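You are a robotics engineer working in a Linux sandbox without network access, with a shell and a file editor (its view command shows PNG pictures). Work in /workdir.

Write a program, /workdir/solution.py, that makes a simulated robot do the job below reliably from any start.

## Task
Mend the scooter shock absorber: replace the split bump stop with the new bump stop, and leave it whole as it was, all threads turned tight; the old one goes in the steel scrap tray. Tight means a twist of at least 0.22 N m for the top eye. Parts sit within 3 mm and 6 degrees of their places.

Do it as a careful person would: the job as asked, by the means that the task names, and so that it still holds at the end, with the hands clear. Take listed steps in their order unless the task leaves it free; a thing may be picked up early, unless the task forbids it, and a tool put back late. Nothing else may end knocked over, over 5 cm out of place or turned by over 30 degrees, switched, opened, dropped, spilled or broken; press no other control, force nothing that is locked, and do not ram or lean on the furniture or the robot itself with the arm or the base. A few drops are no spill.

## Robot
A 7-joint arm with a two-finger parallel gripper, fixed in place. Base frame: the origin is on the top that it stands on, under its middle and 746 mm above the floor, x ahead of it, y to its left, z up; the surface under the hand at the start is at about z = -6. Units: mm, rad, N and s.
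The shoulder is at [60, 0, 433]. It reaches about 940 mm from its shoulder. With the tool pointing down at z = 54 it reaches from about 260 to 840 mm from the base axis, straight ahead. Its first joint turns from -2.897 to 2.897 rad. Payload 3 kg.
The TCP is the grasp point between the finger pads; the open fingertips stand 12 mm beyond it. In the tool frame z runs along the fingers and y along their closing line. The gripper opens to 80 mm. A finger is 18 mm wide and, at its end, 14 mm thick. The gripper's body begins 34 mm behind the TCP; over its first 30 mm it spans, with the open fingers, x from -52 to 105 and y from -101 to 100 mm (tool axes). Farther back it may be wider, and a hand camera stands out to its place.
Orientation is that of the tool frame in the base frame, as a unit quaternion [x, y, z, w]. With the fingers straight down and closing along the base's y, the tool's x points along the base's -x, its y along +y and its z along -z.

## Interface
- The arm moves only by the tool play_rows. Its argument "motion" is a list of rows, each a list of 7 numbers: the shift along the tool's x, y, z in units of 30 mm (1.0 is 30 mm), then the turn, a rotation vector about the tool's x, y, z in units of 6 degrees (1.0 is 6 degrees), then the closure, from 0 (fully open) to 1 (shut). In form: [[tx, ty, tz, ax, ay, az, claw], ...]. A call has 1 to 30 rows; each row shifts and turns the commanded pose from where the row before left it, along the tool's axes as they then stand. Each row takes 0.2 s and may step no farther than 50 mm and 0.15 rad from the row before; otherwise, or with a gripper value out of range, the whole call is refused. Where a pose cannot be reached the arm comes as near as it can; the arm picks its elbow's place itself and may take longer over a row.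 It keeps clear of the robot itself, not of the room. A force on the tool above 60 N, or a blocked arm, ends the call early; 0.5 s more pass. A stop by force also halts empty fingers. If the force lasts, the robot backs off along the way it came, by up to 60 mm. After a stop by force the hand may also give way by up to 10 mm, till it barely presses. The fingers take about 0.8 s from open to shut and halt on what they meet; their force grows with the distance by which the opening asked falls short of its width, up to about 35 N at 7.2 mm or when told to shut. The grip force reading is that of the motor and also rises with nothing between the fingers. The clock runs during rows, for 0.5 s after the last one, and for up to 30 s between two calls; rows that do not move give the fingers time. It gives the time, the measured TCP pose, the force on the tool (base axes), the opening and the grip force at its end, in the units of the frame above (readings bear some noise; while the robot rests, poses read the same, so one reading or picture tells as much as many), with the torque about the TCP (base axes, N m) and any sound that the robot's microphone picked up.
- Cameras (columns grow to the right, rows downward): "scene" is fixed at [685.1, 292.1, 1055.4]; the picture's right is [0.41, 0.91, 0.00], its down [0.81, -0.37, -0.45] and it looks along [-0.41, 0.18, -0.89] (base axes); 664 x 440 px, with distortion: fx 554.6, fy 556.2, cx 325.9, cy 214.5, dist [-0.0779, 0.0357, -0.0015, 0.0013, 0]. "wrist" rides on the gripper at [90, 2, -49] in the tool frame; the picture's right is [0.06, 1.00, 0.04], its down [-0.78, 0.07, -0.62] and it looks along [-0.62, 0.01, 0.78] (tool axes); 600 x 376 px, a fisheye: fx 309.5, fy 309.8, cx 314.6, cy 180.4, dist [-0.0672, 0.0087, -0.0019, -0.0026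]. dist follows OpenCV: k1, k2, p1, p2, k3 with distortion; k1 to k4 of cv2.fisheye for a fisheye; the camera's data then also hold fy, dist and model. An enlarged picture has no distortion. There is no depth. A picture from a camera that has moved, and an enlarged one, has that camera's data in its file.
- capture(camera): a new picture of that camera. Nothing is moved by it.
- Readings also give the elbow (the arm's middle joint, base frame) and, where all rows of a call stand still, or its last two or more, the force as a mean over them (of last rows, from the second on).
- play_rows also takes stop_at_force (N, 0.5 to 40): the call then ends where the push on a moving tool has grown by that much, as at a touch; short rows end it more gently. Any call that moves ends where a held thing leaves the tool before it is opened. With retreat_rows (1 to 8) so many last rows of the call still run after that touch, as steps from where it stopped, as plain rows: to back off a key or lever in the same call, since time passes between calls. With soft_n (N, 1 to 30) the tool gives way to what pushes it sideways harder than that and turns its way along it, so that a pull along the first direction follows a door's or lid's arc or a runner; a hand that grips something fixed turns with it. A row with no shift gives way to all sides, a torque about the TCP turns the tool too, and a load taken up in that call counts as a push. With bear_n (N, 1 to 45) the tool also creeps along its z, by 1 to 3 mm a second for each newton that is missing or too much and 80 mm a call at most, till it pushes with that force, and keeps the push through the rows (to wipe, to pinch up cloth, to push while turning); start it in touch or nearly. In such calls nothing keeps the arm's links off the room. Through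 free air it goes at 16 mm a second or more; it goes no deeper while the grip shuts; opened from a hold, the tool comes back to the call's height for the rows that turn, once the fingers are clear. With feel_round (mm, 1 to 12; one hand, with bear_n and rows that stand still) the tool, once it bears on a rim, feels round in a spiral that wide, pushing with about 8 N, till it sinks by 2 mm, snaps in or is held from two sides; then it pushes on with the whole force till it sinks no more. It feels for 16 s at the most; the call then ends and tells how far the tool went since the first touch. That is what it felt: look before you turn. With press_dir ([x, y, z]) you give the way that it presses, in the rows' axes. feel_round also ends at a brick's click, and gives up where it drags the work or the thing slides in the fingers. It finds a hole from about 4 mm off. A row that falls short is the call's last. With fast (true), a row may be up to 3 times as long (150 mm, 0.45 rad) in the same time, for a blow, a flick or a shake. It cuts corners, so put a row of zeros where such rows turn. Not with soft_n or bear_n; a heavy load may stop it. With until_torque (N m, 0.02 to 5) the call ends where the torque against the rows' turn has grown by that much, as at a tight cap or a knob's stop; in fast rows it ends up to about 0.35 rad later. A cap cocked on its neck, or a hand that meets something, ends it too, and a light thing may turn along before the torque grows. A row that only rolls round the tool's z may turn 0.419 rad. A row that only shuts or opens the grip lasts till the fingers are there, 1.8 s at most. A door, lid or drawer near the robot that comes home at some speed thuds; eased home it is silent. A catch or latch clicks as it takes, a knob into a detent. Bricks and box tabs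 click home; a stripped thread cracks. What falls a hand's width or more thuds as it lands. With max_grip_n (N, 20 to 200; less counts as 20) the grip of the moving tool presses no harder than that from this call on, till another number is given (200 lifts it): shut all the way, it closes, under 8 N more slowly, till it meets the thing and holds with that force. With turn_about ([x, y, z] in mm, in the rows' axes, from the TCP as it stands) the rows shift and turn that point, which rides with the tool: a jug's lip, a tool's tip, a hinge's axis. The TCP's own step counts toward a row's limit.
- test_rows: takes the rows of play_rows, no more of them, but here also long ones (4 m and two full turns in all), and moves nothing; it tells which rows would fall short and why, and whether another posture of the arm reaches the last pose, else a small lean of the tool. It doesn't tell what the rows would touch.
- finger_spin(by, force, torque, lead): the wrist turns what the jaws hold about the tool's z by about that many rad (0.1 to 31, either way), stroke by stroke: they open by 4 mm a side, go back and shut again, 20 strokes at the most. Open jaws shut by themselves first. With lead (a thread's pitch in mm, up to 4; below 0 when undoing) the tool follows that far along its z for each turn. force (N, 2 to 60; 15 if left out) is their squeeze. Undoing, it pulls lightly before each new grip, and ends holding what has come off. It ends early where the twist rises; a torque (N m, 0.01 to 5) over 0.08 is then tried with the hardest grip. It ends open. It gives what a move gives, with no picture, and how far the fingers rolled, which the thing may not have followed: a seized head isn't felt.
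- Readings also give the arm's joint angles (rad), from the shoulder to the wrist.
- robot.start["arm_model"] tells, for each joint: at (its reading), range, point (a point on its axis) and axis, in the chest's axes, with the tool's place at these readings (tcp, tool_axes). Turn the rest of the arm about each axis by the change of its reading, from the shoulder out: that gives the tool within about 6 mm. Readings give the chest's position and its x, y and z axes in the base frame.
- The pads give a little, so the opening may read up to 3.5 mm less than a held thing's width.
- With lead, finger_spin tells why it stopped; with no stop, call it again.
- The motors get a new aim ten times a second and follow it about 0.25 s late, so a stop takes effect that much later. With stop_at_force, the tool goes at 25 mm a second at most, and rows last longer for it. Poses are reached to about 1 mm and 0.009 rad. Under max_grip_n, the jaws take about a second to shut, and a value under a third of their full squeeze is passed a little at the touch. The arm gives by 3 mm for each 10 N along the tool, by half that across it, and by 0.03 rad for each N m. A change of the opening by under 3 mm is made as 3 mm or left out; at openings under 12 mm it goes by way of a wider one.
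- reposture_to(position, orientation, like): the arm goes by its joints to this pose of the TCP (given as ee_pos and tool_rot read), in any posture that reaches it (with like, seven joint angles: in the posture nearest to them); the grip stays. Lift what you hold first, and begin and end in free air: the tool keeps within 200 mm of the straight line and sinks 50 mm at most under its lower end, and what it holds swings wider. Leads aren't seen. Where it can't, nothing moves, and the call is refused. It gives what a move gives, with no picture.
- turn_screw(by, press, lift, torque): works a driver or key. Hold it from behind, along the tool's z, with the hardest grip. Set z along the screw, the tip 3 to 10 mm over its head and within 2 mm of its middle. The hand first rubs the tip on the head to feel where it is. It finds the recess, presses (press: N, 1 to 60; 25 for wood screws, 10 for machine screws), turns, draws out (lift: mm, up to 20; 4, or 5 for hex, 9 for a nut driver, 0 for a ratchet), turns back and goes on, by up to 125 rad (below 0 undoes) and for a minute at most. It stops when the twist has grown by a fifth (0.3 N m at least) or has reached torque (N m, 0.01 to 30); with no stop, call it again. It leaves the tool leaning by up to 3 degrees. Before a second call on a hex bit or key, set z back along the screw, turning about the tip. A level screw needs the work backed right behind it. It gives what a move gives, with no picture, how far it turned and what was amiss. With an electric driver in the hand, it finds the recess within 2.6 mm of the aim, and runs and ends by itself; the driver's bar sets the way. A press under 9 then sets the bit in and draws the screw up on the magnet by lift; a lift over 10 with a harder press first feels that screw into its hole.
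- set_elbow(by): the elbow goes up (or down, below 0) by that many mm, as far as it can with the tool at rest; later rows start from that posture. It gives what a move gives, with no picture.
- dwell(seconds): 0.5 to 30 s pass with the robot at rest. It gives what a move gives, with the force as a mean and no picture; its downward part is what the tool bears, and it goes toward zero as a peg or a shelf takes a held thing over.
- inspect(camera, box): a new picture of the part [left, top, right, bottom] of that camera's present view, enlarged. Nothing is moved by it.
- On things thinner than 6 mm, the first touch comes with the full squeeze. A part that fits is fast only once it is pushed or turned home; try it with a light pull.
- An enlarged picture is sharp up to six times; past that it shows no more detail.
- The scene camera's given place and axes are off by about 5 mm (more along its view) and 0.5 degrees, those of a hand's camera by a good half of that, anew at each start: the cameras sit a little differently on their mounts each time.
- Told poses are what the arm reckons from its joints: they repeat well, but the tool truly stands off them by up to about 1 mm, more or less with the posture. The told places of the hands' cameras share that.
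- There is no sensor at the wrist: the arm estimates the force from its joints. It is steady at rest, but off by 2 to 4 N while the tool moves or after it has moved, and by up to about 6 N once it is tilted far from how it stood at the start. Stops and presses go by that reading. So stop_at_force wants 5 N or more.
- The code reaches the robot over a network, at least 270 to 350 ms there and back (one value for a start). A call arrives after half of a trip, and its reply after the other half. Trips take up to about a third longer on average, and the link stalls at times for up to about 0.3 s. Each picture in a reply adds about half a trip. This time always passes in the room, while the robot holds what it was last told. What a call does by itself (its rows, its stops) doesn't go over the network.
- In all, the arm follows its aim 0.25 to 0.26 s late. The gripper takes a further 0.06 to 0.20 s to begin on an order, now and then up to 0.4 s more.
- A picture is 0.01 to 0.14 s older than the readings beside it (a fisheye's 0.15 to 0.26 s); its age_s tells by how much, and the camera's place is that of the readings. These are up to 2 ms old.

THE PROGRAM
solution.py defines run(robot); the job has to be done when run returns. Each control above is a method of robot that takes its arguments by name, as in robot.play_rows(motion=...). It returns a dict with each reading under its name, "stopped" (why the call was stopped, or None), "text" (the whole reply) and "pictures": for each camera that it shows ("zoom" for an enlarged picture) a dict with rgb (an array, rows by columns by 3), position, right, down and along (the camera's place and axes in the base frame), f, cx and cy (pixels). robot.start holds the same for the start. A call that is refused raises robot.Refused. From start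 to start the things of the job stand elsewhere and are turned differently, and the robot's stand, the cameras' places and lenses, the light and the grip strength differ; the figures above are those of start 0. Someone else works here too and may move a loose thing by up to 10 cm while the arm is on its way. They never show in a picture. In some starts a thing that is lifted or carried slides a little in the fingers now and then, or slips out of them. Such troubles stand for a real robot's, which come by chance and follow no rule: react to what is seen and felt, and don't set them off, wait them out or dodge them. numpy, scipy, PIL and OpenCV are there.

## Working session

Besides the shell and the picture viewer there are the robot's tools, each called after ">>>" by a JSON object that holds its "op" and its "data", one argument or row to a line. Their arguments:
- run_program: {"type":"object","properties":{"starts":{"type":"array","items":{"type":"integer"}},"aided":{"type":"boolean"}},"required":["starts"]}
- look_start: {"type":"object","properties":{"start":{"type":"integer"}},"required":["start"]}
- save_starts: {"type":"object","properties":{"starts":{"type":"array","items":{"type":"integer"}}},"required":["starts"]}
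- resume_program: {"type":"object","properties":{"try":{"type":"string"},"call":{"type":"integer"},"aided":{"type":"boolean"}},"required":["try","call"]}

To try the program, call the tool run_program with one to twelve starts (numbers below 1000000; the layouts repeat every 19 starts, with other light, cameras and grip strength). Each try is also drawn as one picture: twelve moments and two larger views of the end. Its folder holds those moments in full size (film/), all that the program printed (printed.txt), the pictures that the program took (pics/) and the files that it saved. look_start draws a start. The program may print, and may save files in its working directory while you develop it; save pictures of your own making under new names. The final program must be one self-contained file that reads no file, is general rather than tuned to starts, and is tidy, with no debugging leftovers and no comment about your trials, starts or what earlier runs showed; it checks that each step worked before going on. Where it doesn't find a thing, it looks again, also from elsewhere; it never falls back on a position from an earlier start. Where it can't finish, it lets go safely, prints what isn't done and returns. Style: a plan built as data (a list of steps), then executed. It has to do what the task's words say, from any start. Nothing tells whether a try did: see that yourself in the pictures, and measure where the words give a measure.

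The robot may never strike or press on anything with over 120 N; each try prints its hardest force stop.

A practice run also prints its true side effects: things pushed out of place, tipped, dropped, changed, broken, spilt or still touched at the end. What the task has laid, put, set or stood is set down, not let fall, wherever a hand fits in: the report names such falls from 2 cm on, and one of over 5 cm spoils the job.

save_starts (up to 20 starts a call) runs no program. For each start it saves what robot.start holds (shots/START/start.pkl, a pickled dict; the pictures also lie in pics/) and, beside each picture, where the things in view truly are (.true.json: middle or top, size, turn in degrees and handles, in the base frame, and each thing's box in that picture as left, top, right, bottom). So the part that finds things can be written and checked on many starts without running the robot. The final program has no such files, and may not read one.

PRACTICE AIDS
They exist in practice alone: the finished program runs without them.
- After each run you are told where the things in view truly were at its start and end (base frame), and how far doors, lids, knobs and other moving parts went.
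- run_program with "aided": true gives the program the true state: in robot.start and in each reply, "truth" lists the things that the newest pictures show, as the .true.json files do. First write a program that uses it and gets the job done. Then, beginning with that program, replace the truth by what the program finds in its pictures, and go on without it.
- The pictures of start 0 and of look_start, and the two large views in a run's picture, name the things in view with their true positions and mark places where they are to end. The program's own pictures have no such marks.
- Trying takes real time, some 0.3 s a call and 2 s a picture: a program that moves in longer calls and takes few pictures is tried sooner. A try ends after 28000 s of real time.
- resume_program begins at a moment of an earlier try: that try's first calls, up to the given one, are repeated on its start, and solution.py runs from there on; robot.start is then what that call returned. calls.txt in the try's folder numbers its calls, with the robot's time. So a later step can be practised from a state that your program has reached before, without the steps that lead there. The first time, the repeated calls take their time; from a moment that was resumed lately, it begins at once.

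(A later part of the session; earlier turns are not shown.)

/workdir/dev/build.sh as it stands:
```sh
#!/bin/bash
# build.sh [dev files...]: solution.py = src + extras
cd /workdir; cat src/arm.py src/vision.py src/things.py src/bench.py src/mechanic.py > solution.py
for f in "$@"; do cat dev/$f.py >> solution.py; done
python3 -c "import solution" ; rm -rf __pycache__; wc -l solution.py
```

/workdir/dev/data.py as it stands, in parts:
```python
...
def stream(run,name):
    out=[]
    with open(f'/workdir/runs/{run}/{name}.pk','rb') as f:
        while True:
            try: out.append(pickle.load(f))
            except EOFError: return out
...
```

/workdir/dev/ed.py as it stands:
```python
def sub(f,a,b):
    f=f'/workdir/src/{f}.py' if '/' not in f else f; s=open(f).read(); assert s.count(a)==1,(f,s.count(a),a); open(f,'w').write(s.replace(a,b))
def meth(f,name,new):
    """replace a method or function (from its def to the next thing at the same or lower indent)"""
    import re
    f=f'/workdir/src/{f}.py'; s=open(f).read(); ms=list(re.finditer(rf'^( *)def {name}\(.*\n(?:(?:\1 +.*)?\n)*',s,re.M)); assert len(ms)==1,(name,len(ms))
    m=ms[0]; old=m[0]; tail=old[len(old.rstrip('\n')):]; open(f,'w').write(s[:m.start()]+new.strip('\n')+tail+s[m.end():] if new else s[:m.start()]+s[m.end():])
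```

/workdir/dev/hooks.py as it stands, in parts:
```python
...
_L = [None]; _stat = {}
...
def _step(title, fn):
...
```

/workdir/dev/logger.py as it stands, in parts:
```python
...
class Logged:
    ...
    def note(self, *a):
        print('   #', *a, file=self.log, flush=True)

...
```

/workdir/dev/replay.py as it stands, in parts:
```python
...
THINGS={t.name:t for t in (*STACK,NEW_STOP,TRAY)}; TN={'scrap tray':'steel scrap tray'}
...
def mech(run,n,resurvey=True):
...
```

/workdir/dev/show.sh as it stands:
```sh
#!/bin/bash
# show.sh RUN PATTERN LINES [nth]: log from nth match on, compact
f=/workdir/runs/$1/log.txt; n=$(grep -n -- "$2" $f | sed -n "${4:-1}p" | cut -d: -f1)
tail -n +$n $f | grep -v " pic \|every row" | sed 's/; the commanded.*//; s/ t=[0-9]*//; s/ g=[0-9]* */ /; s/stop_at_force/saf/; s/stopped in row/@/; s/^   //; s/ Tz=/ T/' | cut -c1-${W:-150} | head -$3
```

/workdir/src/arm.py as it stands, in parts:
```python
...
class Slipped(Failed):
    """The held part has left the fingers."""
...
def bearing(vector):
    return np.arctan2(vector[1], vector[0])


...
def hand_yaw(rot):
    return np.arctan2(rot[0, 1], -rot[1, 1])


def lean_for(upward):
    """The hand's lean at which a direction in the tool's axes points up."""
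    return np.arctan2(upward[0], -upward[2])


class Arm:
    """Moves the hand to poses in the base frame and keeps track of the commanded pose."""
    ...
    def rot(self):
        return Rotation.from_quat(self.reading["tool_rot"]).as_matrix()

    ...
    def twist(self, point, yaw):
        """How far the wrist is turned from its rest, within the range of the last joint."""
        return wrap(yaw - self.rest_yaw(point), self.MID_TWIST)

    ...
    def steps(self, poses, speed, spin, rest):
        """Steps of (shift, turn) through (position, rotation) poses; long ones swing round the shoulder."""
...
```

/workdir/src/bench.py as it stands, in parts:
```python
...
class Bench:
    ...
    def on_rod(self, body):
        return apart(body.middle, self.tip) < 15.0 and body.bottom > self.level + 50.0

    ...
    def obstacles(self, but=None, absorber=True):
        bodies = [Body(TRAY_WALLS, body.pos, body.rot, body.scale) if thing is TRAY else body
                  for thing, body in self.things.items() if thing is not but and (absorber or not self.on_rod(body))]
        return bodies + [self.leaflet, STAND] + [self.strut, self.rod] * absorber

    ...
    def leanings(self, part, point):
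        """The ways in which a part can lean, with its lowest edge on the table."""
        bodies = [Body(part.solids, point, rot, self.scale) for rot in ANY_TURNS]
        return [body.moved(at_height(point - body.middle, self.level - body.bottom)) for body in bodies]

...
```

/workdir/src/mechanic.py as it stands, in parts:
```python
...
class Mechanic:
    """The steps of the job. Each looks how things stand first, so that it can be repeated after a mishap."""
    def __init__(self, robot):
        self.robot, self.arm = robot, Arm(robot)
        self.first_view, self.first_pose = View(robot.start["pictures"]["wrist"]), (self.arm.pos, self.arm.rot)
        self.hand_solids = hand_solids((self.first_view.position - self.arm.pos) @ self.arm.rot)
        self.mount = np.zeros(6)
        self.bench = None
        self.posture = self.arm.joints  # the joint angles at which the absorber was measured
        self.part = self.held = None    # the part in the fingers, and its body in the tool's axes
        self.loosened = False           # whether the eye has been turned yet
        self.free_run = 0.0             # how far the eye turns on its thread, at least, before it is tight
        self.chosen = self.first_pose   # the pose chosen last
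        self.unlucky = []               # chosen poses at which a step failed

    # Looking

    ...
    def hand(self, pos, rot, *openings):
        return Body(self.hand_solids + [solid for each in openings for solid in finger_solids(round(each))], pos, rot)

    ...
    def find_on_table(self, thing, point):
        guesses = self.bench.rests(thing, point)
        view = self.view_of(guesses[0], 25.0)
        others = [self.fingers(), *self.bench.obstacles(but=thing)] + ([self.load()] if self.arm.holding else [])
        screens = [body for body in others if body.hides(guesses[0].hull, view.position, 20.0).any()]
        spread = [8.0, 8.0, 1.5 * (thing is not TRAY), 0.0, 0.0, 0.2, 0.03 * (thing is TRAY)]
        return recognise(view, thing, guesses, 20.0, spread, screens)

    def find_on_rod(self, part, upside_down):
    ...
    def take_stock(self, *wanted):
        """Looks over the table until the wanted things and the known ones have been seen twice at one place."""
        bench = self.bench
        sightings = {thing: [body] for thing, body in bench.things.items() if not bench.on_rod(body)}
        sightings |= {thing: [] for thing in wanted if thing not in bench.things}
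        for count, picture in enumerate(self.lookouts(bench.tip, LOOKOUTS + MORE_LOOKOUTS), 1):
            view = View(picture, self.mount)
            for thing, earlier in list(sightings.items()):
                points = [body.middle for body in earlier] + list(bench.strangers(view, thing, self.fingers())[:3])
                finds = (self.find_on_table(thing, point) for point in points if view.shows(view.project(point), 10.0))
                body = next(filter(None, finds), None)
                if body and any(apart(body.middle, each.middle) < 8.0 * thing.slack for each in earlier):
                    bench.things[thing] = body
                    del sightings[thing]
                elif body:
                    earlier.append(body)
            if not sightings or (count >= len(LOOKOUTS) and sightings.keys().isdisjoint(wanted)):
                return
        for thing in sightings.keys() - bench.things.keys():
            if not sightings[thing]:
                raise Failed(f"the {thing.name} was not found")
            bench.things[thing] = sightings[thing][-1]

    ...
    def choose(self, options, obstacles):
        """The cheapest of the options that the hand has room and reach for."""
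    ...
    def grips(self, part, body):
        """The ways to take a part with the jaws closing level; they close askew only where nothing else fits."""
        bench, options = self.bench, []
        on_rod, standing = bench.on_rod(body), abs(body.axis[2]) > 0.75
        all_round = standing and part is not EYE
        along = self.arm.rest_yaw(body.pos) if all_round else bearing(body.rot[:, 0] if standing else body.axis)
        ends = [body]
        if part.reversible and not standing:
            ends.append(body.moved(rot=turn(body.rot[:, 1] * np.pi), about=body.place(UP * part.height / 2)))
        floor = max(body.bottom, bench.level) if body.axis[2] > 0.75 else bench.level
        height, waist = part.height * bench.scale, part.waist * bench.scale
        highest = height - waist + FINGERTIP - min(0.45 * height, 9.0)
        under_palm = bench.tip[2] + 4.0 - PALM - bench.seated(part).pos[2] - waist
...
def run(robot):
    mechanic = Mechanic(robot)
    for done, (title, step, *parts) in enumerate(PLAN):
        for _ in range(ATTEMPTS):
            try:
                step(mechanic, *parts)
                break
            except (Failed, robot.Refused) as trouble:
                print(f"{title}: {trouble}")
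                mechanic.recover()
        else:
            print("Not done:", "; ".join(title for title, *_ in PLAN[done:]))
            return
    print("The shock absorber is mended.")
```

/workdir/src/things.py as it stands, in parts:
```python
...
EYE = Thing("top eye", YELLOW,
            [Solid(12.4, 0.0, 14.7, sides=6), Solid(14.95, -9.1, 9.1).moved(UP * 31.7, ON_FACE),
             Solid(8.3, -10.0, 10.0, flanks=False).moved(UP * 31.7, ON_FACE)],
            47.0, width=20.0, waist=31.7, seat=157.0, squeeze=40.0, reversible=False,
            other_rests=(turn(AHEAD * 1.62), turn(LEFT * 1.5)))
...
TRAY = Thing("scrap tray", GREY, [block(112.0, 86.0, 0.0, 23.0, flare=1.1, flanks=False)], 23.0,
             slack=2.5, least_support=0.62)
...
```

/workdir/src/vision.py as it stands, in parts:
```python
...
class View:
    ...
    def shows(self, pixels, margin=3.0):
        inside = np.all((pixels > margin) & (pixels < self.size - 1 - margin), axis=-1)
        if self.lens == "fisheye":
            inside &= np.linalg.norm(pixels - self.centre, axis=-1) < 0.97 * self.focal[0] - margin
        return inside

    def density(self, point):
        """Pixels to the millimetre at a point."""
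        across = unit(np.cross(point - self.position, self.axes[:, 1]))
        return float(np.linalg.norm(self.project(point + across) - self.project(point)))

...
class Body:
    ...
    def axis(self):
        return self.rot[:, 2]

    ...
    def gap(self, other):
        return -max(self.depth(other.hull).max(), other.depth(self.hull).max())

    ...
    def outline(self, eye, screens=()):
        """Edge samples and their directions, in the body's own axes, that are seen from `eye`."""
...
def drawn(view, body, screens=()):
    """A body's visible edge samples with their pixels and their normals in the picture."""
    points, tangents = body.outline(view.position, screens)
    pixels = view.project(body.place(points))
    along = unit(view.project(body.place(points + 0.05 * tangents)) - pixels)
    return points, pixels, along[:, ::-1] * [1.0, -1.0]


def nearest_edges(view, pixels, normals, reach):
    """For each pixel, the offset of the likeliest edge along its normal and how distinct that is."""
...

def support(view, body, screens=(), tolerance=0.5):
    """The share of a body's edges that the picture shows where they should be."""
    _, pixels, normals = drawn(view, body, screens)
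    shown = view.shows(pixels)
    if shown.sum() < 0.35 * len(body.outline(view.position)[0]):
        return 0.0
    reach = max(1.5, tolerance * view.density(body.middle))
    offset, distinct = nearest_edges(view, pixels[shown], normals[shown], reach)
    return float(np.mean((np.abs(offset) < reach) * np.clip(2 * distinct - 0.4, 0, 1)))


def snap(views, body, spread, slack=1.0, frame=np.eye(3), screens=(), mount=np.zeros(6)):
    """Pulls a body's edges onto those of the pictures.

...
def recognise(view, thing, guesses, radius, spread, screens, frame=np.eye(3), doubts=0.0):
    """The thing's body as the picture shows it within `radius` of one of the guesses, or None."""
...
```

```bash
cd /workdir/dev && python3 - <<'E'
from ed import *
meth('vision','support','''
def support(view, body, screens=(), tolerance=0.5):
    """The share of a body's edges that the picture shows where they should be; less if those run all one way."""
    _, pixels, normals = drawn(view, body, screens)
    shown = view.shows(pixels)
    if shown.sum() < 0.35 * len(body.outline(view.position)[0]):
        return 0.0
    reach, normals = max(1.5, tolerance * view.density(body.middle)), normals[shown]
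    offset, distinct = nearest_edges(view, pixels[shown], normals, reach)
    found = (np.abs(offset) < reach) * np.clip(2 * distinct - 0.4, 0, 1)
    ways = np.cos(bearing(normals.T)[:, None] - np.arange(12) * np.pi / 12) ** 2 + 1e-6
    return float(min(found.mean(), 1.6 * np.min(found @ ways / ways.sum(axis=0))))
''')
sub('mechanic','''        return recognise(view, thing, guesses, 20.0, spread, screens)
''','''        body = recognise(view, thing, guesses, 20.0, spread, screens)
        if body is None and thing in self.astray:
            spread[3:5] = 0.15, 0.15
            body = recognise(view, thing, self.bench.leanings(thing, point), 20.0, spread, screens)
        return body
''')
sub('mechanic','''        self.unlucky = []               # chosen poses at which a step failed
''','''        self.unlucky = []               # chosen poses at which a step failed
        self.astray = set()             # parts that were not found lying flat, and may lean on something
''')
sub('mechanic','''            if not sightings[thing]:
''','''            if not sightings[thing]:
                self.astray |= {thing} - {TRAY}
''')
sub('mechanic','''        on_rod, standing = bench.on_rod(body), abs(body.axis[2]) > 0.75
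''','''        on_rod = bench.on_rod(body)
        standing = abs(body.axis[2]) > (0.75 if on_rod else 0.93)
''')
E
cat > t58.py <<'E'
"""offline: find a part in a recorded picture and list the best grips (no reach test)"""
from replay import *
def best(run,n,name,k=4):
    a=[a for a in stream(run,'asks') if a['n']==n][0]; m,r=mech(run,n,False); th=THINGS[name]; m.astray.add(th); B=m.bench
    b=B.things[th]=m.find_on_table(th,a['extra']); print(run,name,b.middle,b.axis.round(2).tolist(),'leaflet gap',round(b.gap(B.leaflet),1))
    seen=[]
    def reaches(*poses): seen.append(poses[-1]); return len(seen)>=k
    m.arm.reaches=reaches; O=m.grips(th,b); ob=B.obstacles(th)
    try: m.choose(O,ob)
    except Failed as e: print(e)
    def tell(o): print('  ',round(o.cost),o.pos,'twist %.2f lean %.2f'%(m.arm.twist(o.pos,hand_yaw(o.rot)),lean_for(o.rot[2])),round(o.opening),o.square,'room',min((round(m.hand(o.pos,o.rot,o.opening,o.opening-16).gap(x)),i) for i,x in enumerate(ob)))
    for p,_ in seen: tell([o for o in O if o.pos is p][0])
    return O,tell,B
if __name__=='__main__':
    best('043_start4',248,'new bump stop')
    O,tell,B=best('043_start14',293,'dust sleeve'); print([t.name for t in B.things])
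    for o in O:
        if o.square and abs(lean_for(o.rot[2]))<.01: tell(o)
E
python3 t58.py
```

```text
043_start4 new bump stop [286.6 470.4   6.7] [0.18, -0.63, 0.75] leaflet gap 2.6
   6 [287.3 467.8   9.8] twist 0.73 lean 0.00 32 True room (0, 7)
   -12 [287.3 467.8  18.6] twist 0.73 lean -0.20 45 True room (4, 7)
   29 [287.3 467.8  14.3] twist 0.73 lean 0.00 45 True room (2, 7)
   1 [287.3 467.8  18.6] twist 0.73 lean -0.20 32 True room (5, 7)
043_start14 dust sleeve [282.9 293.7   9.3] [0.86, 0.51, 0.0] leaflet gap 226.2
   110 [282.9 293.7   9.3] twist 1.19 lean 0.00 80 False room (17, 1)
   111 [282.9 293.7   9.3] twist 1.19 lean -0.20 80 False room (23, 1)
   114 [282.9 293.7   9.3] twist 1.19 lean -0.40 80 False room (22, 1)
   55 [303.2 305.7   9.3] twist 2.78 lean 0.00 41 True room (0, 1)
['scrap tray', 'top eye', 'top plate', 'coil spring', 'dust sleeve', 'split bump stop', 'new bump stop', 'steel stop ring']
   42 [303.2 305.7   9.3] twist 2.78 lean 0.00 54 True room (-3, 1)
   78 [303.2 305.7  13.8] twist 2.78 lean 0.00 54 True room (-3, 1)
   55 [303.2 305.7   9.3] twist 2.78 lean 0.00 41 True room (0, 1)
   91 [303.2 305.7  13.8] twist 2.78 lean 0.00 41 True room (0, 1)
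   82 [303.2 305.7   9.3] twist -0.36 lean 0.00 54 True room (-3, 1)
   118 [303.2 305.7  13.8] twist -0.36 lean 0.00 54 True room (-3, 1)
   95 [303.2 305.7   9.3] twist -0.36 lean 0.00 41 True room (0, 1)
   131 [303.2 305.7  13.8] twist -0.36 lean 0.00 41 True room (0, 1)
   82 [262.7 281.6   9.3] twist 2.73 lean 0.00 54 True room (-11, 3)
   118 [262.7 281.6  13.8] twist 2.73 lean 0.00 54 True room (-11, 3)
   95 [262.7 281.6   9.3] twist 2.73 lean 0.00 41 True room (-11, 3)
   131 [262.7 281.6  13.8] twist 2.73 lean 0.00 41 True room (-11, 3)
   42 [262.7 281.6   9.3] twist -0.41 lean 0.00 54 True room (-11, 3)
   78 [262.7 281.6  13.8] twist -0.41 lean 0.00 54 True room (-11, 3)
   55 [262.7 281.6   9.3] twist -0.41 lean 0.00 41 True room (-11, 3)
   91 [262.7 281.6  13.8] twist -0.41 lean 0.00 41 True room (-11, 3)
```

```bash
cd /workdir && cat > dev/drops2.py <<'E'


# ---- dev: one release in mid-carry in most steps; no tightening
_D = dict(rng=None, armed=False)
_play = Arm.play
def _drop_play(self, steps, **options):
    if _D['rng'] is None:
        _D['rng'] = np.random.default_rng(int(abs(sum(self.robot.start['ee_pos'])) * 10) + 1)
    rg = _D['rng']
    if self.holding and not options and len(steps) > 12 and sum(np.linalg.norm(s) for s, _ in steps) > 150 and _D['armed']:
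        _D['armed'] = False
        ks = [k for k in range(2, min(len(steps) - 2, 27)) if np.linalg.norm(steps[k][0]) > 1]
        k = int(rg.choice(ks))
        rows = self.rows(steps[:k + 3])
        for r in rows[k:]: r[6] = 1 - min(self.width + 14, 80) / 80
        _L[0].note('DROP at row', k, 'of', len(steps))
        self.reading = self.robot.play_rows(motion=rows)
        self.aim_pos, self.aim_rot, self.holding = self.pos, self.rot, False
        raise Slipped('d')
    return _play(self, steps, **options)
Arm.play = _drop_play
def _armed(title, fn):
    def call(m, *a):
        if _D.get('title') != title:
            _D['title'], _D['armed'] = title, True
        fn(m, *a)
    return call
PLAN = [(t, _armed(t, f), *p) for t, f, *p in PLAN[:-2] + [('fit the top eye', _step('fit the top eye', Mechanic.fit), EYE)]]
_print = print
def print(*a, **k):
    if not (a and str(a[0]).endswith(': d')): _print(*a, **k)
E
dev/build.sh logger hooks drops2
```

```text
1614 solution.py
```

>>> {"op": "run_program", "data": {
  "starts": [1,4,14,2,5,6,7,10,11,12,13,18],
  "aided": true
}}

```text
start 1: the program ran to its end; ended at 679 s after 434 calls; force stops 0; side effects: sh old was dropped, not set down; sh cup was dropped, not set down; picture: runs/044_start1/film.png
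truly, at the start (base frame, mm): spring seat middle [259.0, 435.0, 66.0], turned 40.0 degrees; new bump stop middle [359.0, 384.0, 8.0], turned 151.0 degrees; dust sleeve middle [259.0, 435.0, 107.0], turned 40.0 degrees; coil spring middle [259.0, 435.0, 111.0], turned 40.0 degrees; top plate middle [259.0, 435.0, 157.0], turned 40.0 degrees; top eye middle [259.0, 435.0, 188.0], turned 79.0 degrees; scrap top [382.0, 715.0, 2.0], turned 38.0 degrees
truly, at the end (base frame, mm): spring seat middle [259.0, 435.0, 66.0], turned 40.0 degrees; new bump stop middle [356.0, 352.0, 11.0], turned -138.0 degrees; steel stop ring middle [374.0, 337.0, 11.0], turned 55.0 degrees; dust sleeve middle [279.0, 342.0, 15.0], turned 89.0 degrees; coil spring middle [418.0, 490.0, 21.0], turned 30.0 degrees; top plate middle [325.0, 284.0, 5.0], turned 22.0 degrees; top eye middle [447.0, 509.0, 14.0], turned 117.0 degrees; split bump stop middle [114.0, 684.0, 11.0], turned 13.0 degrees; scrap top [382.0, 715.0, 2.0], turned 38.0 degrees; leaflet middle [34.0, 516.0, 127.0], turned 53.0 degrees
put the split bump stop in the scrap tray: the split bump stop was not found
put the split bump stop in the scrap tray: the split bump stop was not found
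put the split bump stop in the scrap tray: the split bump stop was not found
put the split bump stop in the scrap tray: the split bump stop was not found
put the split bump stop in the scrap tray: the split bump stop was not found
Not done: put the split bump stop in the scrap tray; fit the new bump stop; fit the stop ring; fit the dust sleeve; fit the coil spring; fit the top plate; fit the top eye

start 4: the program ran to its end; ended at 1386 s after 910 calls; force stops 0; side effects: sh cup was dropped, not set down; picture: runs/044_start4/film.png
truly, at the start (base frame, mm): spring seat middle [283.0, 281.0, 59.0], turned 40.0 degrees; new bump stop middle [335.0, 391.0, 1.0], turned -155.0 degrees; coil spring middle [283.0, 281.0, 103.0], turned 40.0 degrees; top plate middle [283.0, 281.0, 148.0], turned 40.0 degrees; top eye middle [283.0, 281.0, 177.0], turned 40.0 degrees; scrap top [508.0, 321.0, -4.0], turned 104.0 degrees; leaflet middle [89.0, 494.0, 128.0], turned 26.0 degrees
truly, at the end (base frame, mm): spring seat middle [284.0, 280.0, 59.0], turned 40.0 degrees; steel stop ring middle [283.0, 281.0, 123.0], turned 122.0 degrees; dust sleeve middle [282.0, 281.0, 99.0], turned 67.0 degrees; coil spring middle [261.0, 204.0, 14.0], turned 109.0 degrees; top plate middle [446.0, 189.0, -2.0], turned 18.0 degrees; top eye middle [303.0, 104.0, 4.0], turned -25.0 degrees; split bump stop middle [502.0, 312.0, 5.0], turned 5.0 degrees; scrap top [508.0, 321.0, -4.0], turned 104.0 degrees; steel scrap tray middle [508.0, 321.0, 4.0], turned 104.0 degrees; leaflet middle [89.0, 494.0, 128.0], turned 26.0 degrees
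fit the dust sleeve: the dust sleeve does not stay where it is
fit the dust sleeve: the dust sleeve does not stay where it is
fit the coil spring: the coil spring was not found
fit the coil spring: the hand was held up on its way: out of reach
fit the coil spring: the hand was held up on its way: out of reach
fit the coil spring: the hand was held up on its way: out of reach
fit the coil spring: the hand was held up on its way: out of reach
fit the coil spring: the hand was held up on its way: out of reach
Not done: fit the coil spring; fit the top plate; fit the top eye

start 14: the program ran to its end; ended at 790 s after 438 calls; force stops 0; side effects: sh bump on the floor; sh spring was dropped, not set down; sh eye was dropped, not set down; sh cup was dropped, not set down; picture: runs/044_start14/film.png
truly, at the start (base frame, mm): spring seat middle [240.0, 497.0, 61.0], turned 49.0 degrees; new bump stop middle [482.0, 552.0, 1.0], turned -89.0 degrees; dust sleeve middle [240.0, 497.0, 103.0], turned 49.0 degrees; coil spring middle [240.0, 497.0, 107.0], turned 49.0 degrees; top plate middle [240.0, 497.0, 154.0], turned 49.0 degrees; top eye middle [240.0, 497.0, 185.0], turned 49.0 degrees; scrap top [366.0, 648.0, -5.0], turned -180.0 degrees; fork oil bottle cap middle [-368.0, 355.0, 154.0], turned 8.0 degrees; fork oil bottle middle [-368.0, 355.0, 76.0], turned 8.0 degrees
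truly, at the end (base frame, mm): spring seat middle [240.0, 498.0, 61.0], turned 50.0 degrees; new bump stop middle [1304.0, 214.0, -736.0], turned 56.0 degrees; steel stop ring middle [328.0, 375.0, -3.0], turned -138.0 degrees; dust sleeve middle [460.0, 445.0, 9.0], turned 72.0 degrees; coil spring middle [750.0, 517.0, 14.0], turned -167.0 degrees; top plate middle [147.0, 352.0, -3.0], turned 154.0 degrees; top eye middle [126.0, 216.0, 3.0], turned -165.0 degrees; split bump stop middle [370.0, 658.0, 7.0], turned 121.0 degrees; scrap top [366.0, 648.0, -5.0], turned -180.0 degrees; leaflet middle [130.0, 704.0, 123.0], turned 47.0 degrees
fit the new bump stop: the new bump stop was not found
fit the new bump stop: the new bump stop was not found
fit the new bump stop: the new bump stop was not found
fit the new bump stop: the new bump stop was not found
fit the new bump stop: the new bump stop was not found
Not done: fit the new bump stop; fit the stop ring; fit the dust sleeve; fit the coil spring; fit the top plate; fit the top eye

start 2: the program ran to its end; ended at 1089 s after 752 calls; force stops 0; side effects: sh old was dropped, not set down; picture: runs/044_start2/film.png
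truly, at the start (base frame, mm): spring seat middle [175.0, 371.0, 56.0], turned 41.0 degrees; new bump stop middle [276.0, 514.0, 1.0], turned 111.0 degrees; dust sleeve middle [175.0, 371.0, 94.0], turned 41.0 degrees; coil spring middle [175.0, 371.0, 97.0], turned 41.0 degrees; top plate middle [175.0, 371.0, 140.0], turned 41.0 degrees; top eye middle [175.0, 371.0, 169.0], turned -79.0 degrees; scrap top [320.0, 384.0, -3.0], turned 63.0 degrees
truly, at the end (base frame, mm): spring seat middle [175.0, 371.0, 56.0], turned 41.0 degrees; steel stop ring middle [175.0, 371.0, 117.0], turned 52.0 degrees; dust sleeve middle [176.0, 370.0, 94.0], turned -2.0 degrees; coil spring middle [216.0, 98.0, 14.0], turned -32.0 degrees; top plate middle [305.0, 292.0, -2.0], turned 56.0 degrees; top eye middle [6.0, 299.0, 4.0], turned -91.0 degrees; split bump stop middle [338.0, 441.0, 8.0], turned -19.0 degrees; scrap top [332.0, 408.0, -3.0], turned 74.0 degrees; leaflet middle [28.0, 490.0, 122.0], turned 42.0 degrees; steel scrap tray middle [332.0, 408.0, 5.0], turned 74.0 degrees
fit the new bump stop: the hand has no room or no reach there
fit the dust sleeve: the hand was held up on its way: out of reach
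fit the dust sleeve: the hand was held up on its way: out of reach
fit the coil spring: the hand has no room or no reach there
fit the coil spring: the hand has no room or no reach there
fit the coil spring: the hand has no room or no reach there
fit the coil spring: the hand has no room or no reach there
fit the coil spring: the hand has no room or no reach there
fit the coil spring: the hand has no room or no reach there
Not done: fit the coil spring; fit the top plate; fit the top eye

start 5: the program ran to its end; ended at 685 s after 395 calls; force stops 0; side effects: sh old was dropped, not set down; sh cup was dropped, not set down; picture: runs/044_start5/film.png
truly, at the start (base frame, mm): spring seat middle [303.0, 276.0, 55.0], turned 39.0 degrees; new bump stop middle [434.0, 443.0, -1.0], turned -39.0 degrees; coil spring middle [303.0, 276.0, 97.0], turned 39.0 degrees; top plate middle [303.0, 276.0, 140.0], turned 39.0 degrees; top eye middle [303.0, 276.0, 169.0], turned 39.0 degrees; scrap top [532.0, 336.0, -6.0], turned 9.0 degrees
truly, at the end (base frame, mm): spring seat middle [303.0, 276.0, 55.0], turned 39.0 degrees; new bump stop middle [289.0, 542.0, 2.0], turned -124.0 degrees; steel stop ring middle [383.0, 241.0, -5.0], turned 145.0 degrees; dust sleeve middle [492.0, 256.0, 6.0], turned -60.0 degrees; coil spring middle [398.0, 155.0, 23.0], turned -35.0 degrees; top plate middle [379.0, 159.0, -4.0], turned 24.0 degrees; top eye middle [469.0, -47.0, 4.0], turned 149.0 degrees; split bump stop middle [553.0, 313.0, 5.0], turned 136.0 degrees; scrap top [532.0, 336.0, -6.0], turned 9.0 degrees; leaflet middle [57.0, 404.0, 131.0], turned 39.0 degrees
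fit the new bump stop: the new bump stop was not found
fit the new bump stop: the new bump stop was not found
fit the new bump stop: the new bump stop was not found
fit the new bump stop: the new bump stop was not found
fit the new bump stop: the new bump stop was not found
Not done: fit the new bump stop; fit the stop ring; fit the dust sleeve; fit the coil spring; fit the top plate; fit the top eye

start 6: the program ran to its end; ended at 923 s after 584 calls; force stops 0; side effects: sh ring on the floor; sh old was dropped, not set down; sh sleeve was dropped, not set down; picture: runs/044_start6/film.png
truly, at the start (base frame, mm): spring seat middle [277.0, 506.0, 60.0], turned 41.0 degrees; new bump stop middle [294.0, 442.0, 3.0], turned -140.0 degrees; coil spring middle [277.0, 506.0, 103.0], turned 41.0 degrees; top plate middle [277.0, 506.0, 148.0], turned 41.0 degrees; top eye middle [277.0, 506.0, 177.0], turned 41.0 degrees; scrap top [418.0, 668.0, -2.0], turned -105.0 degrees
truly, at the end (base frame, mm): spring seat middle [278.0, 506.0, 60.0], turned 126.0 degrees; new bump stop middle [277.0, 506.0, 109.0], turned -112.0 degrees; dust sleeve middle [423.0, 529.0, 28.0], turned 68.0 degrees; coil spring middle [636.0, 488.0, 16.0], turned -88.0 degrees; top plate middle [160.0, 417.0, -1.0], turned 49.0 degrees; top eye middle [329.0, 571.0, 5.0], turned 71.0 degrees; split bump stop middle [392.0, 693.0, 9.0], turned -119.0 degrees; scrap top [418.0, 668.0, -2.0], turned -105.0 degrees
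fit the stop ring: the steel stop ring was not found
fit the stop ring: the steel stop ring was not found
fit the stop ring: the steel stop ring was not found
fit the stop ring: the steel stop ring was not found
fit the stop ring: the steel stop ring was not found
Not done: fit the stop ring; fit the dust sleeve; fit the coil spring; fit the top plate; fit the top eye

start 7: the program ran to its end; ended at 234 s after 111 calls; force stops 0; side effects: none; picture: runs/044_start7/film.png
truly, at the start (base frame, mm): spring seat middle [196.0, 340.0, 56.0], turned 43.0 degrees; new bump stop middle [445.0, 502.0, 4.0], turned -142.0 degrees; coil spring middle [196.0, 340.0, 97.0], turned 43.0 degrees; top plate middle [196.0, 340.0, 139.0], turned 43.0 degrees; top eye middle [196.0, 340.0, 167.0], turned 27.0 degrees; scrap top [294.0, 271.0, -1.0], turned 54.0 degrees; leaflet middle [119.0, 591.0, 123.0], turned 41.0 degrees; steel scrap tray middle [294.0, 271.0, 7.0], turned 54.0 degrees
truly, at the end (base frame, mm): spring seat middle [196.0, 340.0, 56.0], turned 43.0 degrees; new bump stop middle [445.0, 502.0, 4.0], turned -142.0 degrees; coil spring middle [196.0, 340.0, 97.0], turned 43.0 degrees; top plate middle [196.0, 340.0, 139.0], turned 43.0 degrees; top eye middle [277.0, 239.0, 12.0], turned 135.0 degrees; scrap top [296.0, 269.0, -1.0], turned 54.0 degrees; steel scrap tray middle [296.0, 269.0, 7.0], turned 54.0 degrees
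unscrew the top eye: the hand has no room or no reach there
unscrew the top eye: the hand has no room or no reach there
unscrew the top eye: the hand has no room or no reach there
unscrew the top eye: the hand has no room or no reach there
unscrew the top eye: the hand has no room or no reach there
Not done: unscrew the top eye; take off the top plate; take off the coil spring; take off the dust sleeve; take off the stop ring; put the split bump stop in the scrap tray; fit the new bump stop; fit the stop ring; fit the dust sleeve; fit the coil spring; fit the top plate; fit the top eye

start 10: the program ran to its end; ended at 1303 s after 700 calls; force stops 0; side effects: sh old was dropped, not set down; sh sleeve was dropped, not set down; picture: runs/044_start10/film.png
truly, at the start (base frame, mm): spring seat middle [146.0, 421.0, 57.0], turned 51.0 degrees; new bump stop middle [99.0, 514.0, 3.0], turned -153.0 degrees; dust sleeve middle [146.0, 421.0, 95.0], turned 51.0 degrees; coil spring middle [146.0, 421.0, 99.0], turned 51.0 degrees; top plate middle [146.0, 421.0, 141.0], turned 51.0 degrees; top eye middle [146.0, 421.0, 169.0], turned 51.0 degrees; scrap top [228.0, 568.0, -2.0], turned -173.0 degrees; leaflet middle [-89.0, 622.0, 130.0], turned 39.0 degrees; steel scrap tray middle [228.0, 568.0, 6.0], turned -173.0 degrees
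truly, at the end (base frame, mm): spring seat middle [146.0, 421.0, 57.0], turned 51.0 degrees; dust sleeve middle [145.0, 422.0, 95.0], turned -17.0 degrees; coil spring middle [145.0, 423.0, 99.0], turned 22.0 degrees; top plate middle [146.0, 422.0, 141.0], turned -136.0 degrees; top eye middle [146.0, 421.0, 174.0], turned -132.0 degrees; split bump stop middle [254.0, 574.0, 9.0], turned -132.0 degrees; scrap top [228.0, 568.0, -2.0], turned -173.0 degrees; steel scrap tray middle [228.0, 568.0, 6.0], turned -173.0 degrees; leaflet middle [-89.0, 622.0, 130.0], turned 39.0 degrees
fit the stop ring: the hand met something on its way down
fit the top plate: the part slipped out of the fingers
fit the top eye: the hand was held up on its way: out of reach
The shock absorber is mended.

start 11: the program ran to its end; ended at 674 s after 646 calls; force stops 0; side effects: sh old was dropped, not set down; sh ring was dropped, not set down; picture: runs/044_start11/film.png
truly, at the start (base frame, mm): spring seat middle [308.0, 398.0, 54.0], turned 42.0 degrees; new bump stop middle [455.0, 569.0, 1.0], turned -102.0 degrees; dust sleeve middle [308.0, 398.0, 91.0], turned 42.0 degrees; coil spring middle [308.0, 398.0, 95.0], turned 42.0 degrees; top plate middle [308.0, 398.0, 136.0], turned 42.0 degrees; top eye middle [308.0, 398.0, 163.0], turned 42.0 degrees; scrap top [522.0, 509.0, -4.0], turned -45.0 degrees; leaflet middle [178.0, 672.0, 128.0], turned 52.0 degrees
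truly, at the end (base frame, mm): spring seat middle [308.0, 399.0, 54.0], turned 43.0 degrees; new bump stop middle [610.0, 652.0, 3.0], turned 141.0 degrees; steel stop ring middle [423.0, 265.0, -3.0], turned -32.0 degrees; dust sleeve middle [342.0, 330.0, 8.0], turned 25.0 degrees; coil spring middle [319.0, 216.0, 13.0], turned -88.0 degrees; top plate middle [453.0, 377.0, -2.0], turned 30.0 degrees; top eye middle [296.0, 340.0, 6.0], turned 61.0 degrees; split bump stop middle [541.0, 476.0, 7.0], turned -128.0 degrees; scrap top [522.0, 509.0, -4.0], turned -45.0 degrees; steel scrap tray middle [522.0, 509.0, 5.0], turned -45.0 degrees
fit the new bump stop: the hand has no room or no reach there
fit the new bump stop: the hand has no room or no reach there
fit the new bump stop: the hand has no room or no reach there
fit the new bump stop: the hand has no room or no reach there
fit the new bump stop: the hand has no room or no reach there
Not done: fit the new bump stop; fit the stop ring; fit the dust sleeve; fit the coil spring; fit the top plate; fit the top eye

start 12: the program ran to its end; ended at 1578 s after 903 calls; force stops 0; side effects: the hand isn't clear of sh eye; picture: runs/044_start12/film.png
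truly, at the start (base frame, mm): spring seat middle [299.0, 352.0, 54.0], turned 41.0 degrees; new bump stop middle [434.0, 483.0, 1.0], turned -74.0 degrees; dust sleeve middle [299.0, 352.0, 92.0], turned 41.0 degrees; coil spring middle [299.0, 352.0, 95.0], turned 41.0 degrees; top plate middle [299.0, 352.0, 137.0], turned 41.0 degrees; top eye middle [299.0, 352.0, 165.0], turned 41.0 degrees; scrap top [473.0, 409.0, -4.0], turned 41.0 degrees
truly, at the end (base frame, mm): spring seat middle [299.0, 352.0, 54.0], turned 41.0 degrees; dust sleeve middle [300.0, 352.0, 92.0], turned 14.0 degrees; coil spring middle [301.0, 353.0, 95.0], turned -19.0 degrees; top plate middle [300.0, 352.0, 137.0], turned -97.0 degrees; top eye middle [299.0, 352.0, 170.0], turned -94.0 degrees; split bump stop middle [469.0, 407.0, 4.0], turned -87.0 degrees; scrap top [473.0, 409.0, -4.0], turned 41.0 degrees; steel scrap tray middle [473.0, 409.0, 4.0], turned 41.0 degrees; leaflet middle [46.0, 467.0, 115.0], turned 51.0 degrees
fit the dust sleeve: the dust sleeve does not go onto the rod
fit the top plate: the part slipped out of the fingers
The shock absorber is mended.

start 13: the program ran to its end; ended at 924 s after 576 calls; force stops 0; side effects: sh old was dropped, not set down; picture: runs/044_start13/film.png
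truly, at the start (base frame, mm): spring seat middle [320.0, 455.0, 55.0], turned 43.0 degrees; new bump stop middle [223.0, 361.0, 2.0], turned -1.0 degrees; dust sleeve middle [320.0, 455.0, 92.0], turned 43.0 degrees; coil spring middle [320.0, 455.0, 95.0], turned 43.0 degrees; top plate middle [320.0, 455.0, 137.0], turned 43.0 degrees; top eye middle [320.0, 455.0, 165.0], turned 170.0 degrees; scrap top [438.0, 600.0, -2.0], turned -104.0 degrees; fork oil bottle cap middle [-340.0, 373.0, 154.0], turned 92.0 degrees
truly, at the end (base frame, mm): spring seat middle [320.0, 455.0, 55.0], turned 43.0 degrees; new bump stop middle [320.0, 455.0, 101.0], turned 163.0 degrees; steel stop ring middle [359.0, 364.0, 9.0], turned 117.0 degrees; dust sleeve middle [440.0, 344.0, 26.0], turned 65.0 degrees; coil spring middle [413.0, 435.0, 14.0], turned 83.0 degrees; top plate middle [354.0, 368.0, -1.0], turned 173.0 degrees; top eye middle [404.0, 527.0, 16.0], turned 81.0 degrees; split bump stop middle [463.0, 645.0, 6.0], turned -88.0 degrees; scrap top [438.0, 602.0, -2.0], turned -104.0 degrees; leaflet middle [135.0, 682.0, 128.0], turned 51.0 degrees
put the split bump stop in the scrap tray: the split bump stop was not found
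fit the stop ring: the steel stop ring was not found
fit the stop ring: the steel stop ring was not found
fit the stop ring: the steel stop ring was not found
fit the stop ring: the steel stop ring was not found
fit the stop ring: the steel stop ring was not found
Not done: fit the stop ring; fit the dust sleeve; fit the coil spring; fit the top plate; fit the top eye

start 18: the program ran to its end; ended at 420 s after 237 calls; force stops 0; side effects: sh eye on the floor; picture: runs/044_start18/film.png
truly, at the start (base frame, mm): spring seat middle [292.0, 449.0, 65.0], turned 41.0 degrees; new bump stop middle [521.0, 495.0, 6.0], turned -148.0 degrees; dust sleeve middle [292.0, 449.0, 106.0], turned 41.0 degrees; coil spring middle [292.0, 449.0, 110.0], turned 41.0 degrees; top plate middle [292.0, 449.0, 157.0], turned 41.0 degrees; top eye middle [292.0, 449.0, 187.0], turned 41.0 degrees; scrap top [391.0, 613.0, 0.0], turned -64.0 degrees
truly, at the end (base frame, mm): spring seat middle [292.0, 449.0, 65.0], turned 41.0 degrees; new bump stop middle [521.0, 495.0, 6.0], turned -148.0 degrees; dust sleeve middle [292.0, 449.0, 106.0], turned 41.0 degrees; coil spring middle [292.0, 449.0, 110.0], turned 41.0 degrees; top plate middle [292.0, 449.0, 157.0], turned 41.0 degrees; top eye middle [1931.0, 227.0, -729.0], turned -82.0 degrees; scrap top [391.0, 613.0, 0.0], turned -64.0 degrees; leaflet middle [95.0, 648.0, 123.0], turned 34.0 degrees
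unscrew the top eye: the top eye was not found
unscrew the top eye: the top eye was not found
unscrew the top eye: the top eye was not found
unscrew the top eye: the top eye was not found
unscrew the top eye: the top eye was not found
Not done: unscrew the top eye; take off the top plate; take off the coil spring; take off the dust sleeve; take off the stop ring; put the split bump stop in the scrap tray; fit the new bump stop; fit the stop ring; fit the dust sleeve; fit the coil spring; fit the top plate; fit the top eye
```

```bash
cd /workdir; cat > dev/t59.py <<'E'
"""how far fallen parts went"""
import glob,re,sys,numpy as np,collections
R=collections.defaultdict(list)
for f in sorted(glob.glob('/workdir/runs/0*/log.txt')):
    part=None;ev=None;drop=False
    for l in open(f):
        m=re.search(r'# > take (.*)',l)
        if m: part=m[1].strip()
        if 'DROP at row' in l: drop=True; continue
        m=re.search(r' p=(\S+)',l)
        if m and (drop or 'left the tool' in l and not ev): ev=('own' if drop else 'real',np.array(eval(m[1])),part); drop=False
        m=ev and re.search(r'# (?:TABLE|ROD\S*) '+str(ev[2])+r' .*true (\[.*?\])',l)
        if m:
            p=np.array(eval(m[1])); 
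            if p[2]<50: R[ev[0],ev[2]].append(int(np.linalg.norm((p-ev[1])[:2])))
            ev=None
for k in sorted(R,key=lambda k:k[::-1]): print(k,sorted(R[k]))
E
python3 dev/t59.py; W=250 dev/show.sh 044_start4 "STEP fit the coil" 200 | grep -n "STEP\|CHOSE\|reach\|coil\|DROP\|short" | head -50
```

```text
('own', 'coil spring') [12, 18, 24, 51, 68, 80, 81, 82, 83, 89, 94, 94, 100, 133, 196, 226, 279, 317, 444]
('real', 'coil spring') [84]
('own', 'dust sleeve') [3, 3, 18, 19, 28, 49, 62, 64, 71, 75, 75, 79, 82, 88, 99, 102, 127, 171, 883]
('real', 'dust sleeve') [19, 43, 51, 52, 63, 64, 90, 114, 302]
('own', 'new bump stop') [2, 18, 25, 29, 46, 52, 172, 175, 224, 362, 976]
('real', 'new bump stop') [2, 93]
('own', 'split bump stop') [24, 26, 36, 46, 47, 49, 56, 109, 111, 129, 229, 242, 245, 310, 352, 406, 523]
('own', 'steel stop ring') [1, 1, 1, 6, 7, 8, 10, 12, 22, 28, 31, 32, 45, 49, 49, 51, 54, 95, 98, 176, 2053]
('real', 'steel stop ring') [0, 0, 3, 4, 5, 20, 29, 30, 67]
('own', 'top eye') [1, 3, 5, 10, 15, 17, 25, 41, 56, 60, 66, 69, 127, 128, 131, 133, 140, 238, 265, 275, 314, 1629]
('real', 'top eye') [33, 39, 45, 78, 98, 100, 118, 137, 177, 193, 231, 233, 254, 327]
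('own', 'top plate') [0, 1, 2, 2, 7, 8, 10, 22, 24, 28, 30, 37, 47, 80, 84, 132]
('real', 'top plate') [0, 2, 4, 4, 4, 4, 8, 23, 26, 36, 92]
1:# STEP fit the coil spring call 851 free_run 21.44538072530605
4:# > take coil spring
5:854 test_rows [27] would fall short: row 18, 19, 20, 21, 25, 26, 27 (row 18: the arm would meet the robot's body; short by 3.0 mm and 0.07 rad; another posture of the arm reaches the last pose)
6:855 test_rows [25] would fall short: row 18, 19, 23, 24, 25 (row 18: the arm would meet the robot's body; short by 2.0 mm and 0.052 rad; another posture of the arm reaches the last pose)
7:856 test_rows [27] would fall short: row 18, 19, 20, 21, 25, 26, 27 (row 18: the arm would meet the robot's body; short by 3.0 mm and 0.07 rad; another posture of the arm reaches the last pose)
8:857 test_rows [25] would fall short: row 18, 19, 23, 24, 25 (row 18: the arm would meet the robot's body; short by 2.0 mm and 0.052 rad; another posture of the arm reaches the last pose)
9:858 test_rows [27] would fall short: row 18, 19, 20, 21, 25, 26, 27 (row 18: the arm would meet the robot's body; short by 3.0 mm and 0.07 rad; another posture of the arm reaches the last pose)
10:859 test_rows [25] would fall short: row 18, 19, 23, 24, 25 (row 18: the arm would meet the robot's body; short by 2.0 mm and 0.052 rad; another posture of the arm reaches the last pose)
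11:860 test_rows [27] would fall short: row 18, 19, 20, 21, 25, 26, 27 (row 18: the arm would meet the robot's body; short by 3.0 mm and 0.07 rad; another posture of the arm reaches the last pose)
12:861 test_rows [25] would fall short: row 18, 19, 23, 24, 25 (row 18: the arm would meet the robot's body; short by 2.0 mm and 0.052 rad; another posture of the arm reaches the last pose)
13:862 test_rows [27] would fall short: row 23, 24, 25, 26, 27 (row 23: joint 4 at its end (1 is at the shoulder); short by 27.0 mm and 0.0 rad; another posture of the arm reaches the last pose)
14:863 test_rows [29] would fall short: row 23, 25, 26, 27, 28, 29 (row 23: joint 4, 7 at its end (1 is at the shoulder); short by 1.0 mm and 0.122 rad; another posture of the arm reaches the last pose)
15:864 test_rows [27] would fall short: row 23, 24, 25, 26, 27 (row 23: joint 4 at its end (1 is at the shoulder); short by 27.0 mm and 0.0 rad; another posture of the arm reaches the last pose)
16:865 test_rows [27] would fall short: row 23, 24, 25, 26, 27 (row 23: joint 4 at its end (1 is at the shoulder); short by 26.0 mm and 0.0 rad; another posture of the arm reaches the last pose)
17:# CHOSE [261.7,203.9,13.0] twist 0.05 lean -0.2 open 80 room 4 ASKEW
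19:# TABLE coil spring NONE true [261,204,14] yaw 109 tilt 90
20:# > take_stock coil spring
21:869 [20] p=[261.4,203.1,212.3] y=-131.2 tl=7.4 F=[-1.0,2.9,-2.3] T-0.06 w=79.8 out of reach,approached as far as the arm can: row 4 (row 4: the arm would meet the robot's body; short by 21.0 mm and 0.017 rad)
26:# TABLE coil spring NONE true [261,204,14] yaw 109 tilt 90
27:876 [14] p=[261.5,203.1,212.3] y=-131.2 tl=7.4 F=[-1.0,2.8,-2.2] T-0.06 w=79.8 out of reach,approached as far as the arm can: row 1 (row 1: the arm would meet the robot's body; short by 31.0 mm and 0.017 rad)
28:# TABLE coil spring NONE true [261,204,14] yaw 109 tilt 90
29:879 [21] p=[261.5,203.1,212.3] y=-131.2 tl=7.4 F=[-1.0,2.8,-2.2] T-0.07 w=79.8 out of reach,approached as far as the arm can: row 1 (row 1: the arm would meet the robot's body; short by 31.0 mm and 0.017 rad)
30:# TABLE coil spring NONE true [261,204,14] yaw 109 tilt 90
31:882 [19] p=[261.5,203.1,212.3] y=-131.2 tl=7.4 F=[-1.0,2.8,-2.2] T-0.06 w=79.8 out of reach,approached as far as the arm can: row 1 (row 1: the arm would meet the robot's body; short by 31.0 mm and 0.017 rad)
32:# TABLE coil spring NONE true [261,204,14] yaw 109 tilt 90
33:885 [22] p=[261.5,203.1,212.3] y=-131.2 tl=7.4 F=[-1.0,2.8,-2.3] T-0.04 w=79.8 out of reach,approached as far as the arm can: row 1 (row 1: the arm would meet the robot's body; short by 31.0 mm and 0.017 rad)
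34:# TABLE coil spring NONE true [261,204,14] yaw 109 tilt 90
35:888 [22] p=[261.5,203.1,212.3] y=-131.2 tl=7.4 F=[-1.0,2.8,-2.2] T-0.06 w=79.8 out of reach,approached as far as the arm can: row 1 (row 1: the arm would meet the robot's body; short by 31.0 mm and 0.017 rad)
36:# TABLE coil spring NONE true [261,204,14] yaw 109 tilt 90
37:891 [30] p=[261.5,203.1,212.3] y=-131.2 tl=7.4 F=[-1.0,2.7,-2.2] T-0.06 w=79.8 out of reach,approached as far as the arm can: row 1 (row 1: the arm would meet the robot's body; short by 31.0 mm and 0.017 rad)
38:# TABLE coil spring NONE true [261,204,14] yaw 109 tilt 90
39:# FAILED in take_stock the coil spring was not found
40:# STEPFAIL fit the coil spring the coil spring was not found
43:895 [12] p=[261.5,203.1,212.3] y=-131.2 tl=7.4 F=[-1.0,2.8,-2.2] T-0.05 w=79.8 out of reach,approached as far as the arm can: row 1 (row 1: the arm would meet the robot's body; short by 17.0 mm and 0.0 rad)
44:# STEP fit the coil spring call 895 free_run 21.44538072530605
45:896 [8] p=[261.6,203.2,212.3] y=-131.2 tl=6.9 F=[-1.0,2.8,-2.3] T-0.03 w=79.8 out of reach,approached as far as the arm can: row 1 (row 1: the arm would meet the robot's body; short by 0.0 mm and 0.122 rad)
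46:# STEPFAIL fit the coil spring the hand was held up on its way: out of reach
49:898 [12] p=[261.3,203.0,213.4] y=-131.2 tl=6.9 F=[-0.8,3.0,-2.6] T-0.07 w=79.8 out of reach,approached as far as the arm can: row 1 (row 1: the arm would meet the robot's body; short by 16.0 mm and 0.0 rad)
50:# STEP fit the coil spring call 898 free_run 21.44538072530605
51:899 [8] p=[261.3,203.1,213.4] y=-131.2 tl=6.9 F=[-0.8,3.1,-2.7] T-0.07 w=79.8 out of reach,approached as far as the arm can: row 1 (row 1: the arm would meet the robot's body; short by 0.0 mm and 0.122 rad)
52:# STEPFAIL fit the coil spring the hand was held up on its way: out of reach
55:901 [12] p=[261.3,203.1,213.4] y=-131.2 tl=6.9 F=[-0.7,3.0,-2.7] T-0.07 w=79.8 out of reach,approached as far as the arm can: row 1 (row 1: the arm would meet the robot's body; short by 17.0 mm and 0.0 rad)
56:# STEP fit the coil spring call 901 free_run 21.44538072530605
57:902 [8] p=[261.3,203.1,213.4] y=-131.2 tl=6.9 F=[-0.8,3.1,-2.6] T-0.07 w=79.8 out of reach,approached as far as the arm can: row 1 (row 1: the arm would meet the robot's body; short by 0.0 mm and 0.122 rad)
58:# STEPFAIL fit the coil spring the hand was held up on its way: out of reach
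61:904 [12] p=[261.3,203.1,213.4] y=-131.2 tl=6.9 F=[-0.7,3.0,-2.7] T-0.07 w=79.8 out of reach,approached as far as the arm can: row 1 (row 1: the arm would meet the robot's body; short by 17.0 mm and 0.0 rad)
62:# STEP fit the coil spring call 904 free_run 21.44538072530605
63:905 [8] p=[261.3,203.1,213.4] y=-131.2 tl=6.9 F=[-0.8,3.1,-2.6] T-0.07 w=79.8 out of reach,approached as far as the arm can: row 1 (row 1: the arm would meet the robot's body; short by 0.0 mm and 0.122 rad)
64:# STEPFAIL fit the coil spring the hand was held up on its way: out of reach
67:907 [12] p=[261.3,203.1,213.4] y=-131.2 tl=6.9 F=[-0.7,3.1,-2.6] T-0.07 w=79.8 out of reach,approached as far as the arm can: row 1 (row 1: the arm would meet the robot's body; short by 17.0 mm and 0.0 rad)
```

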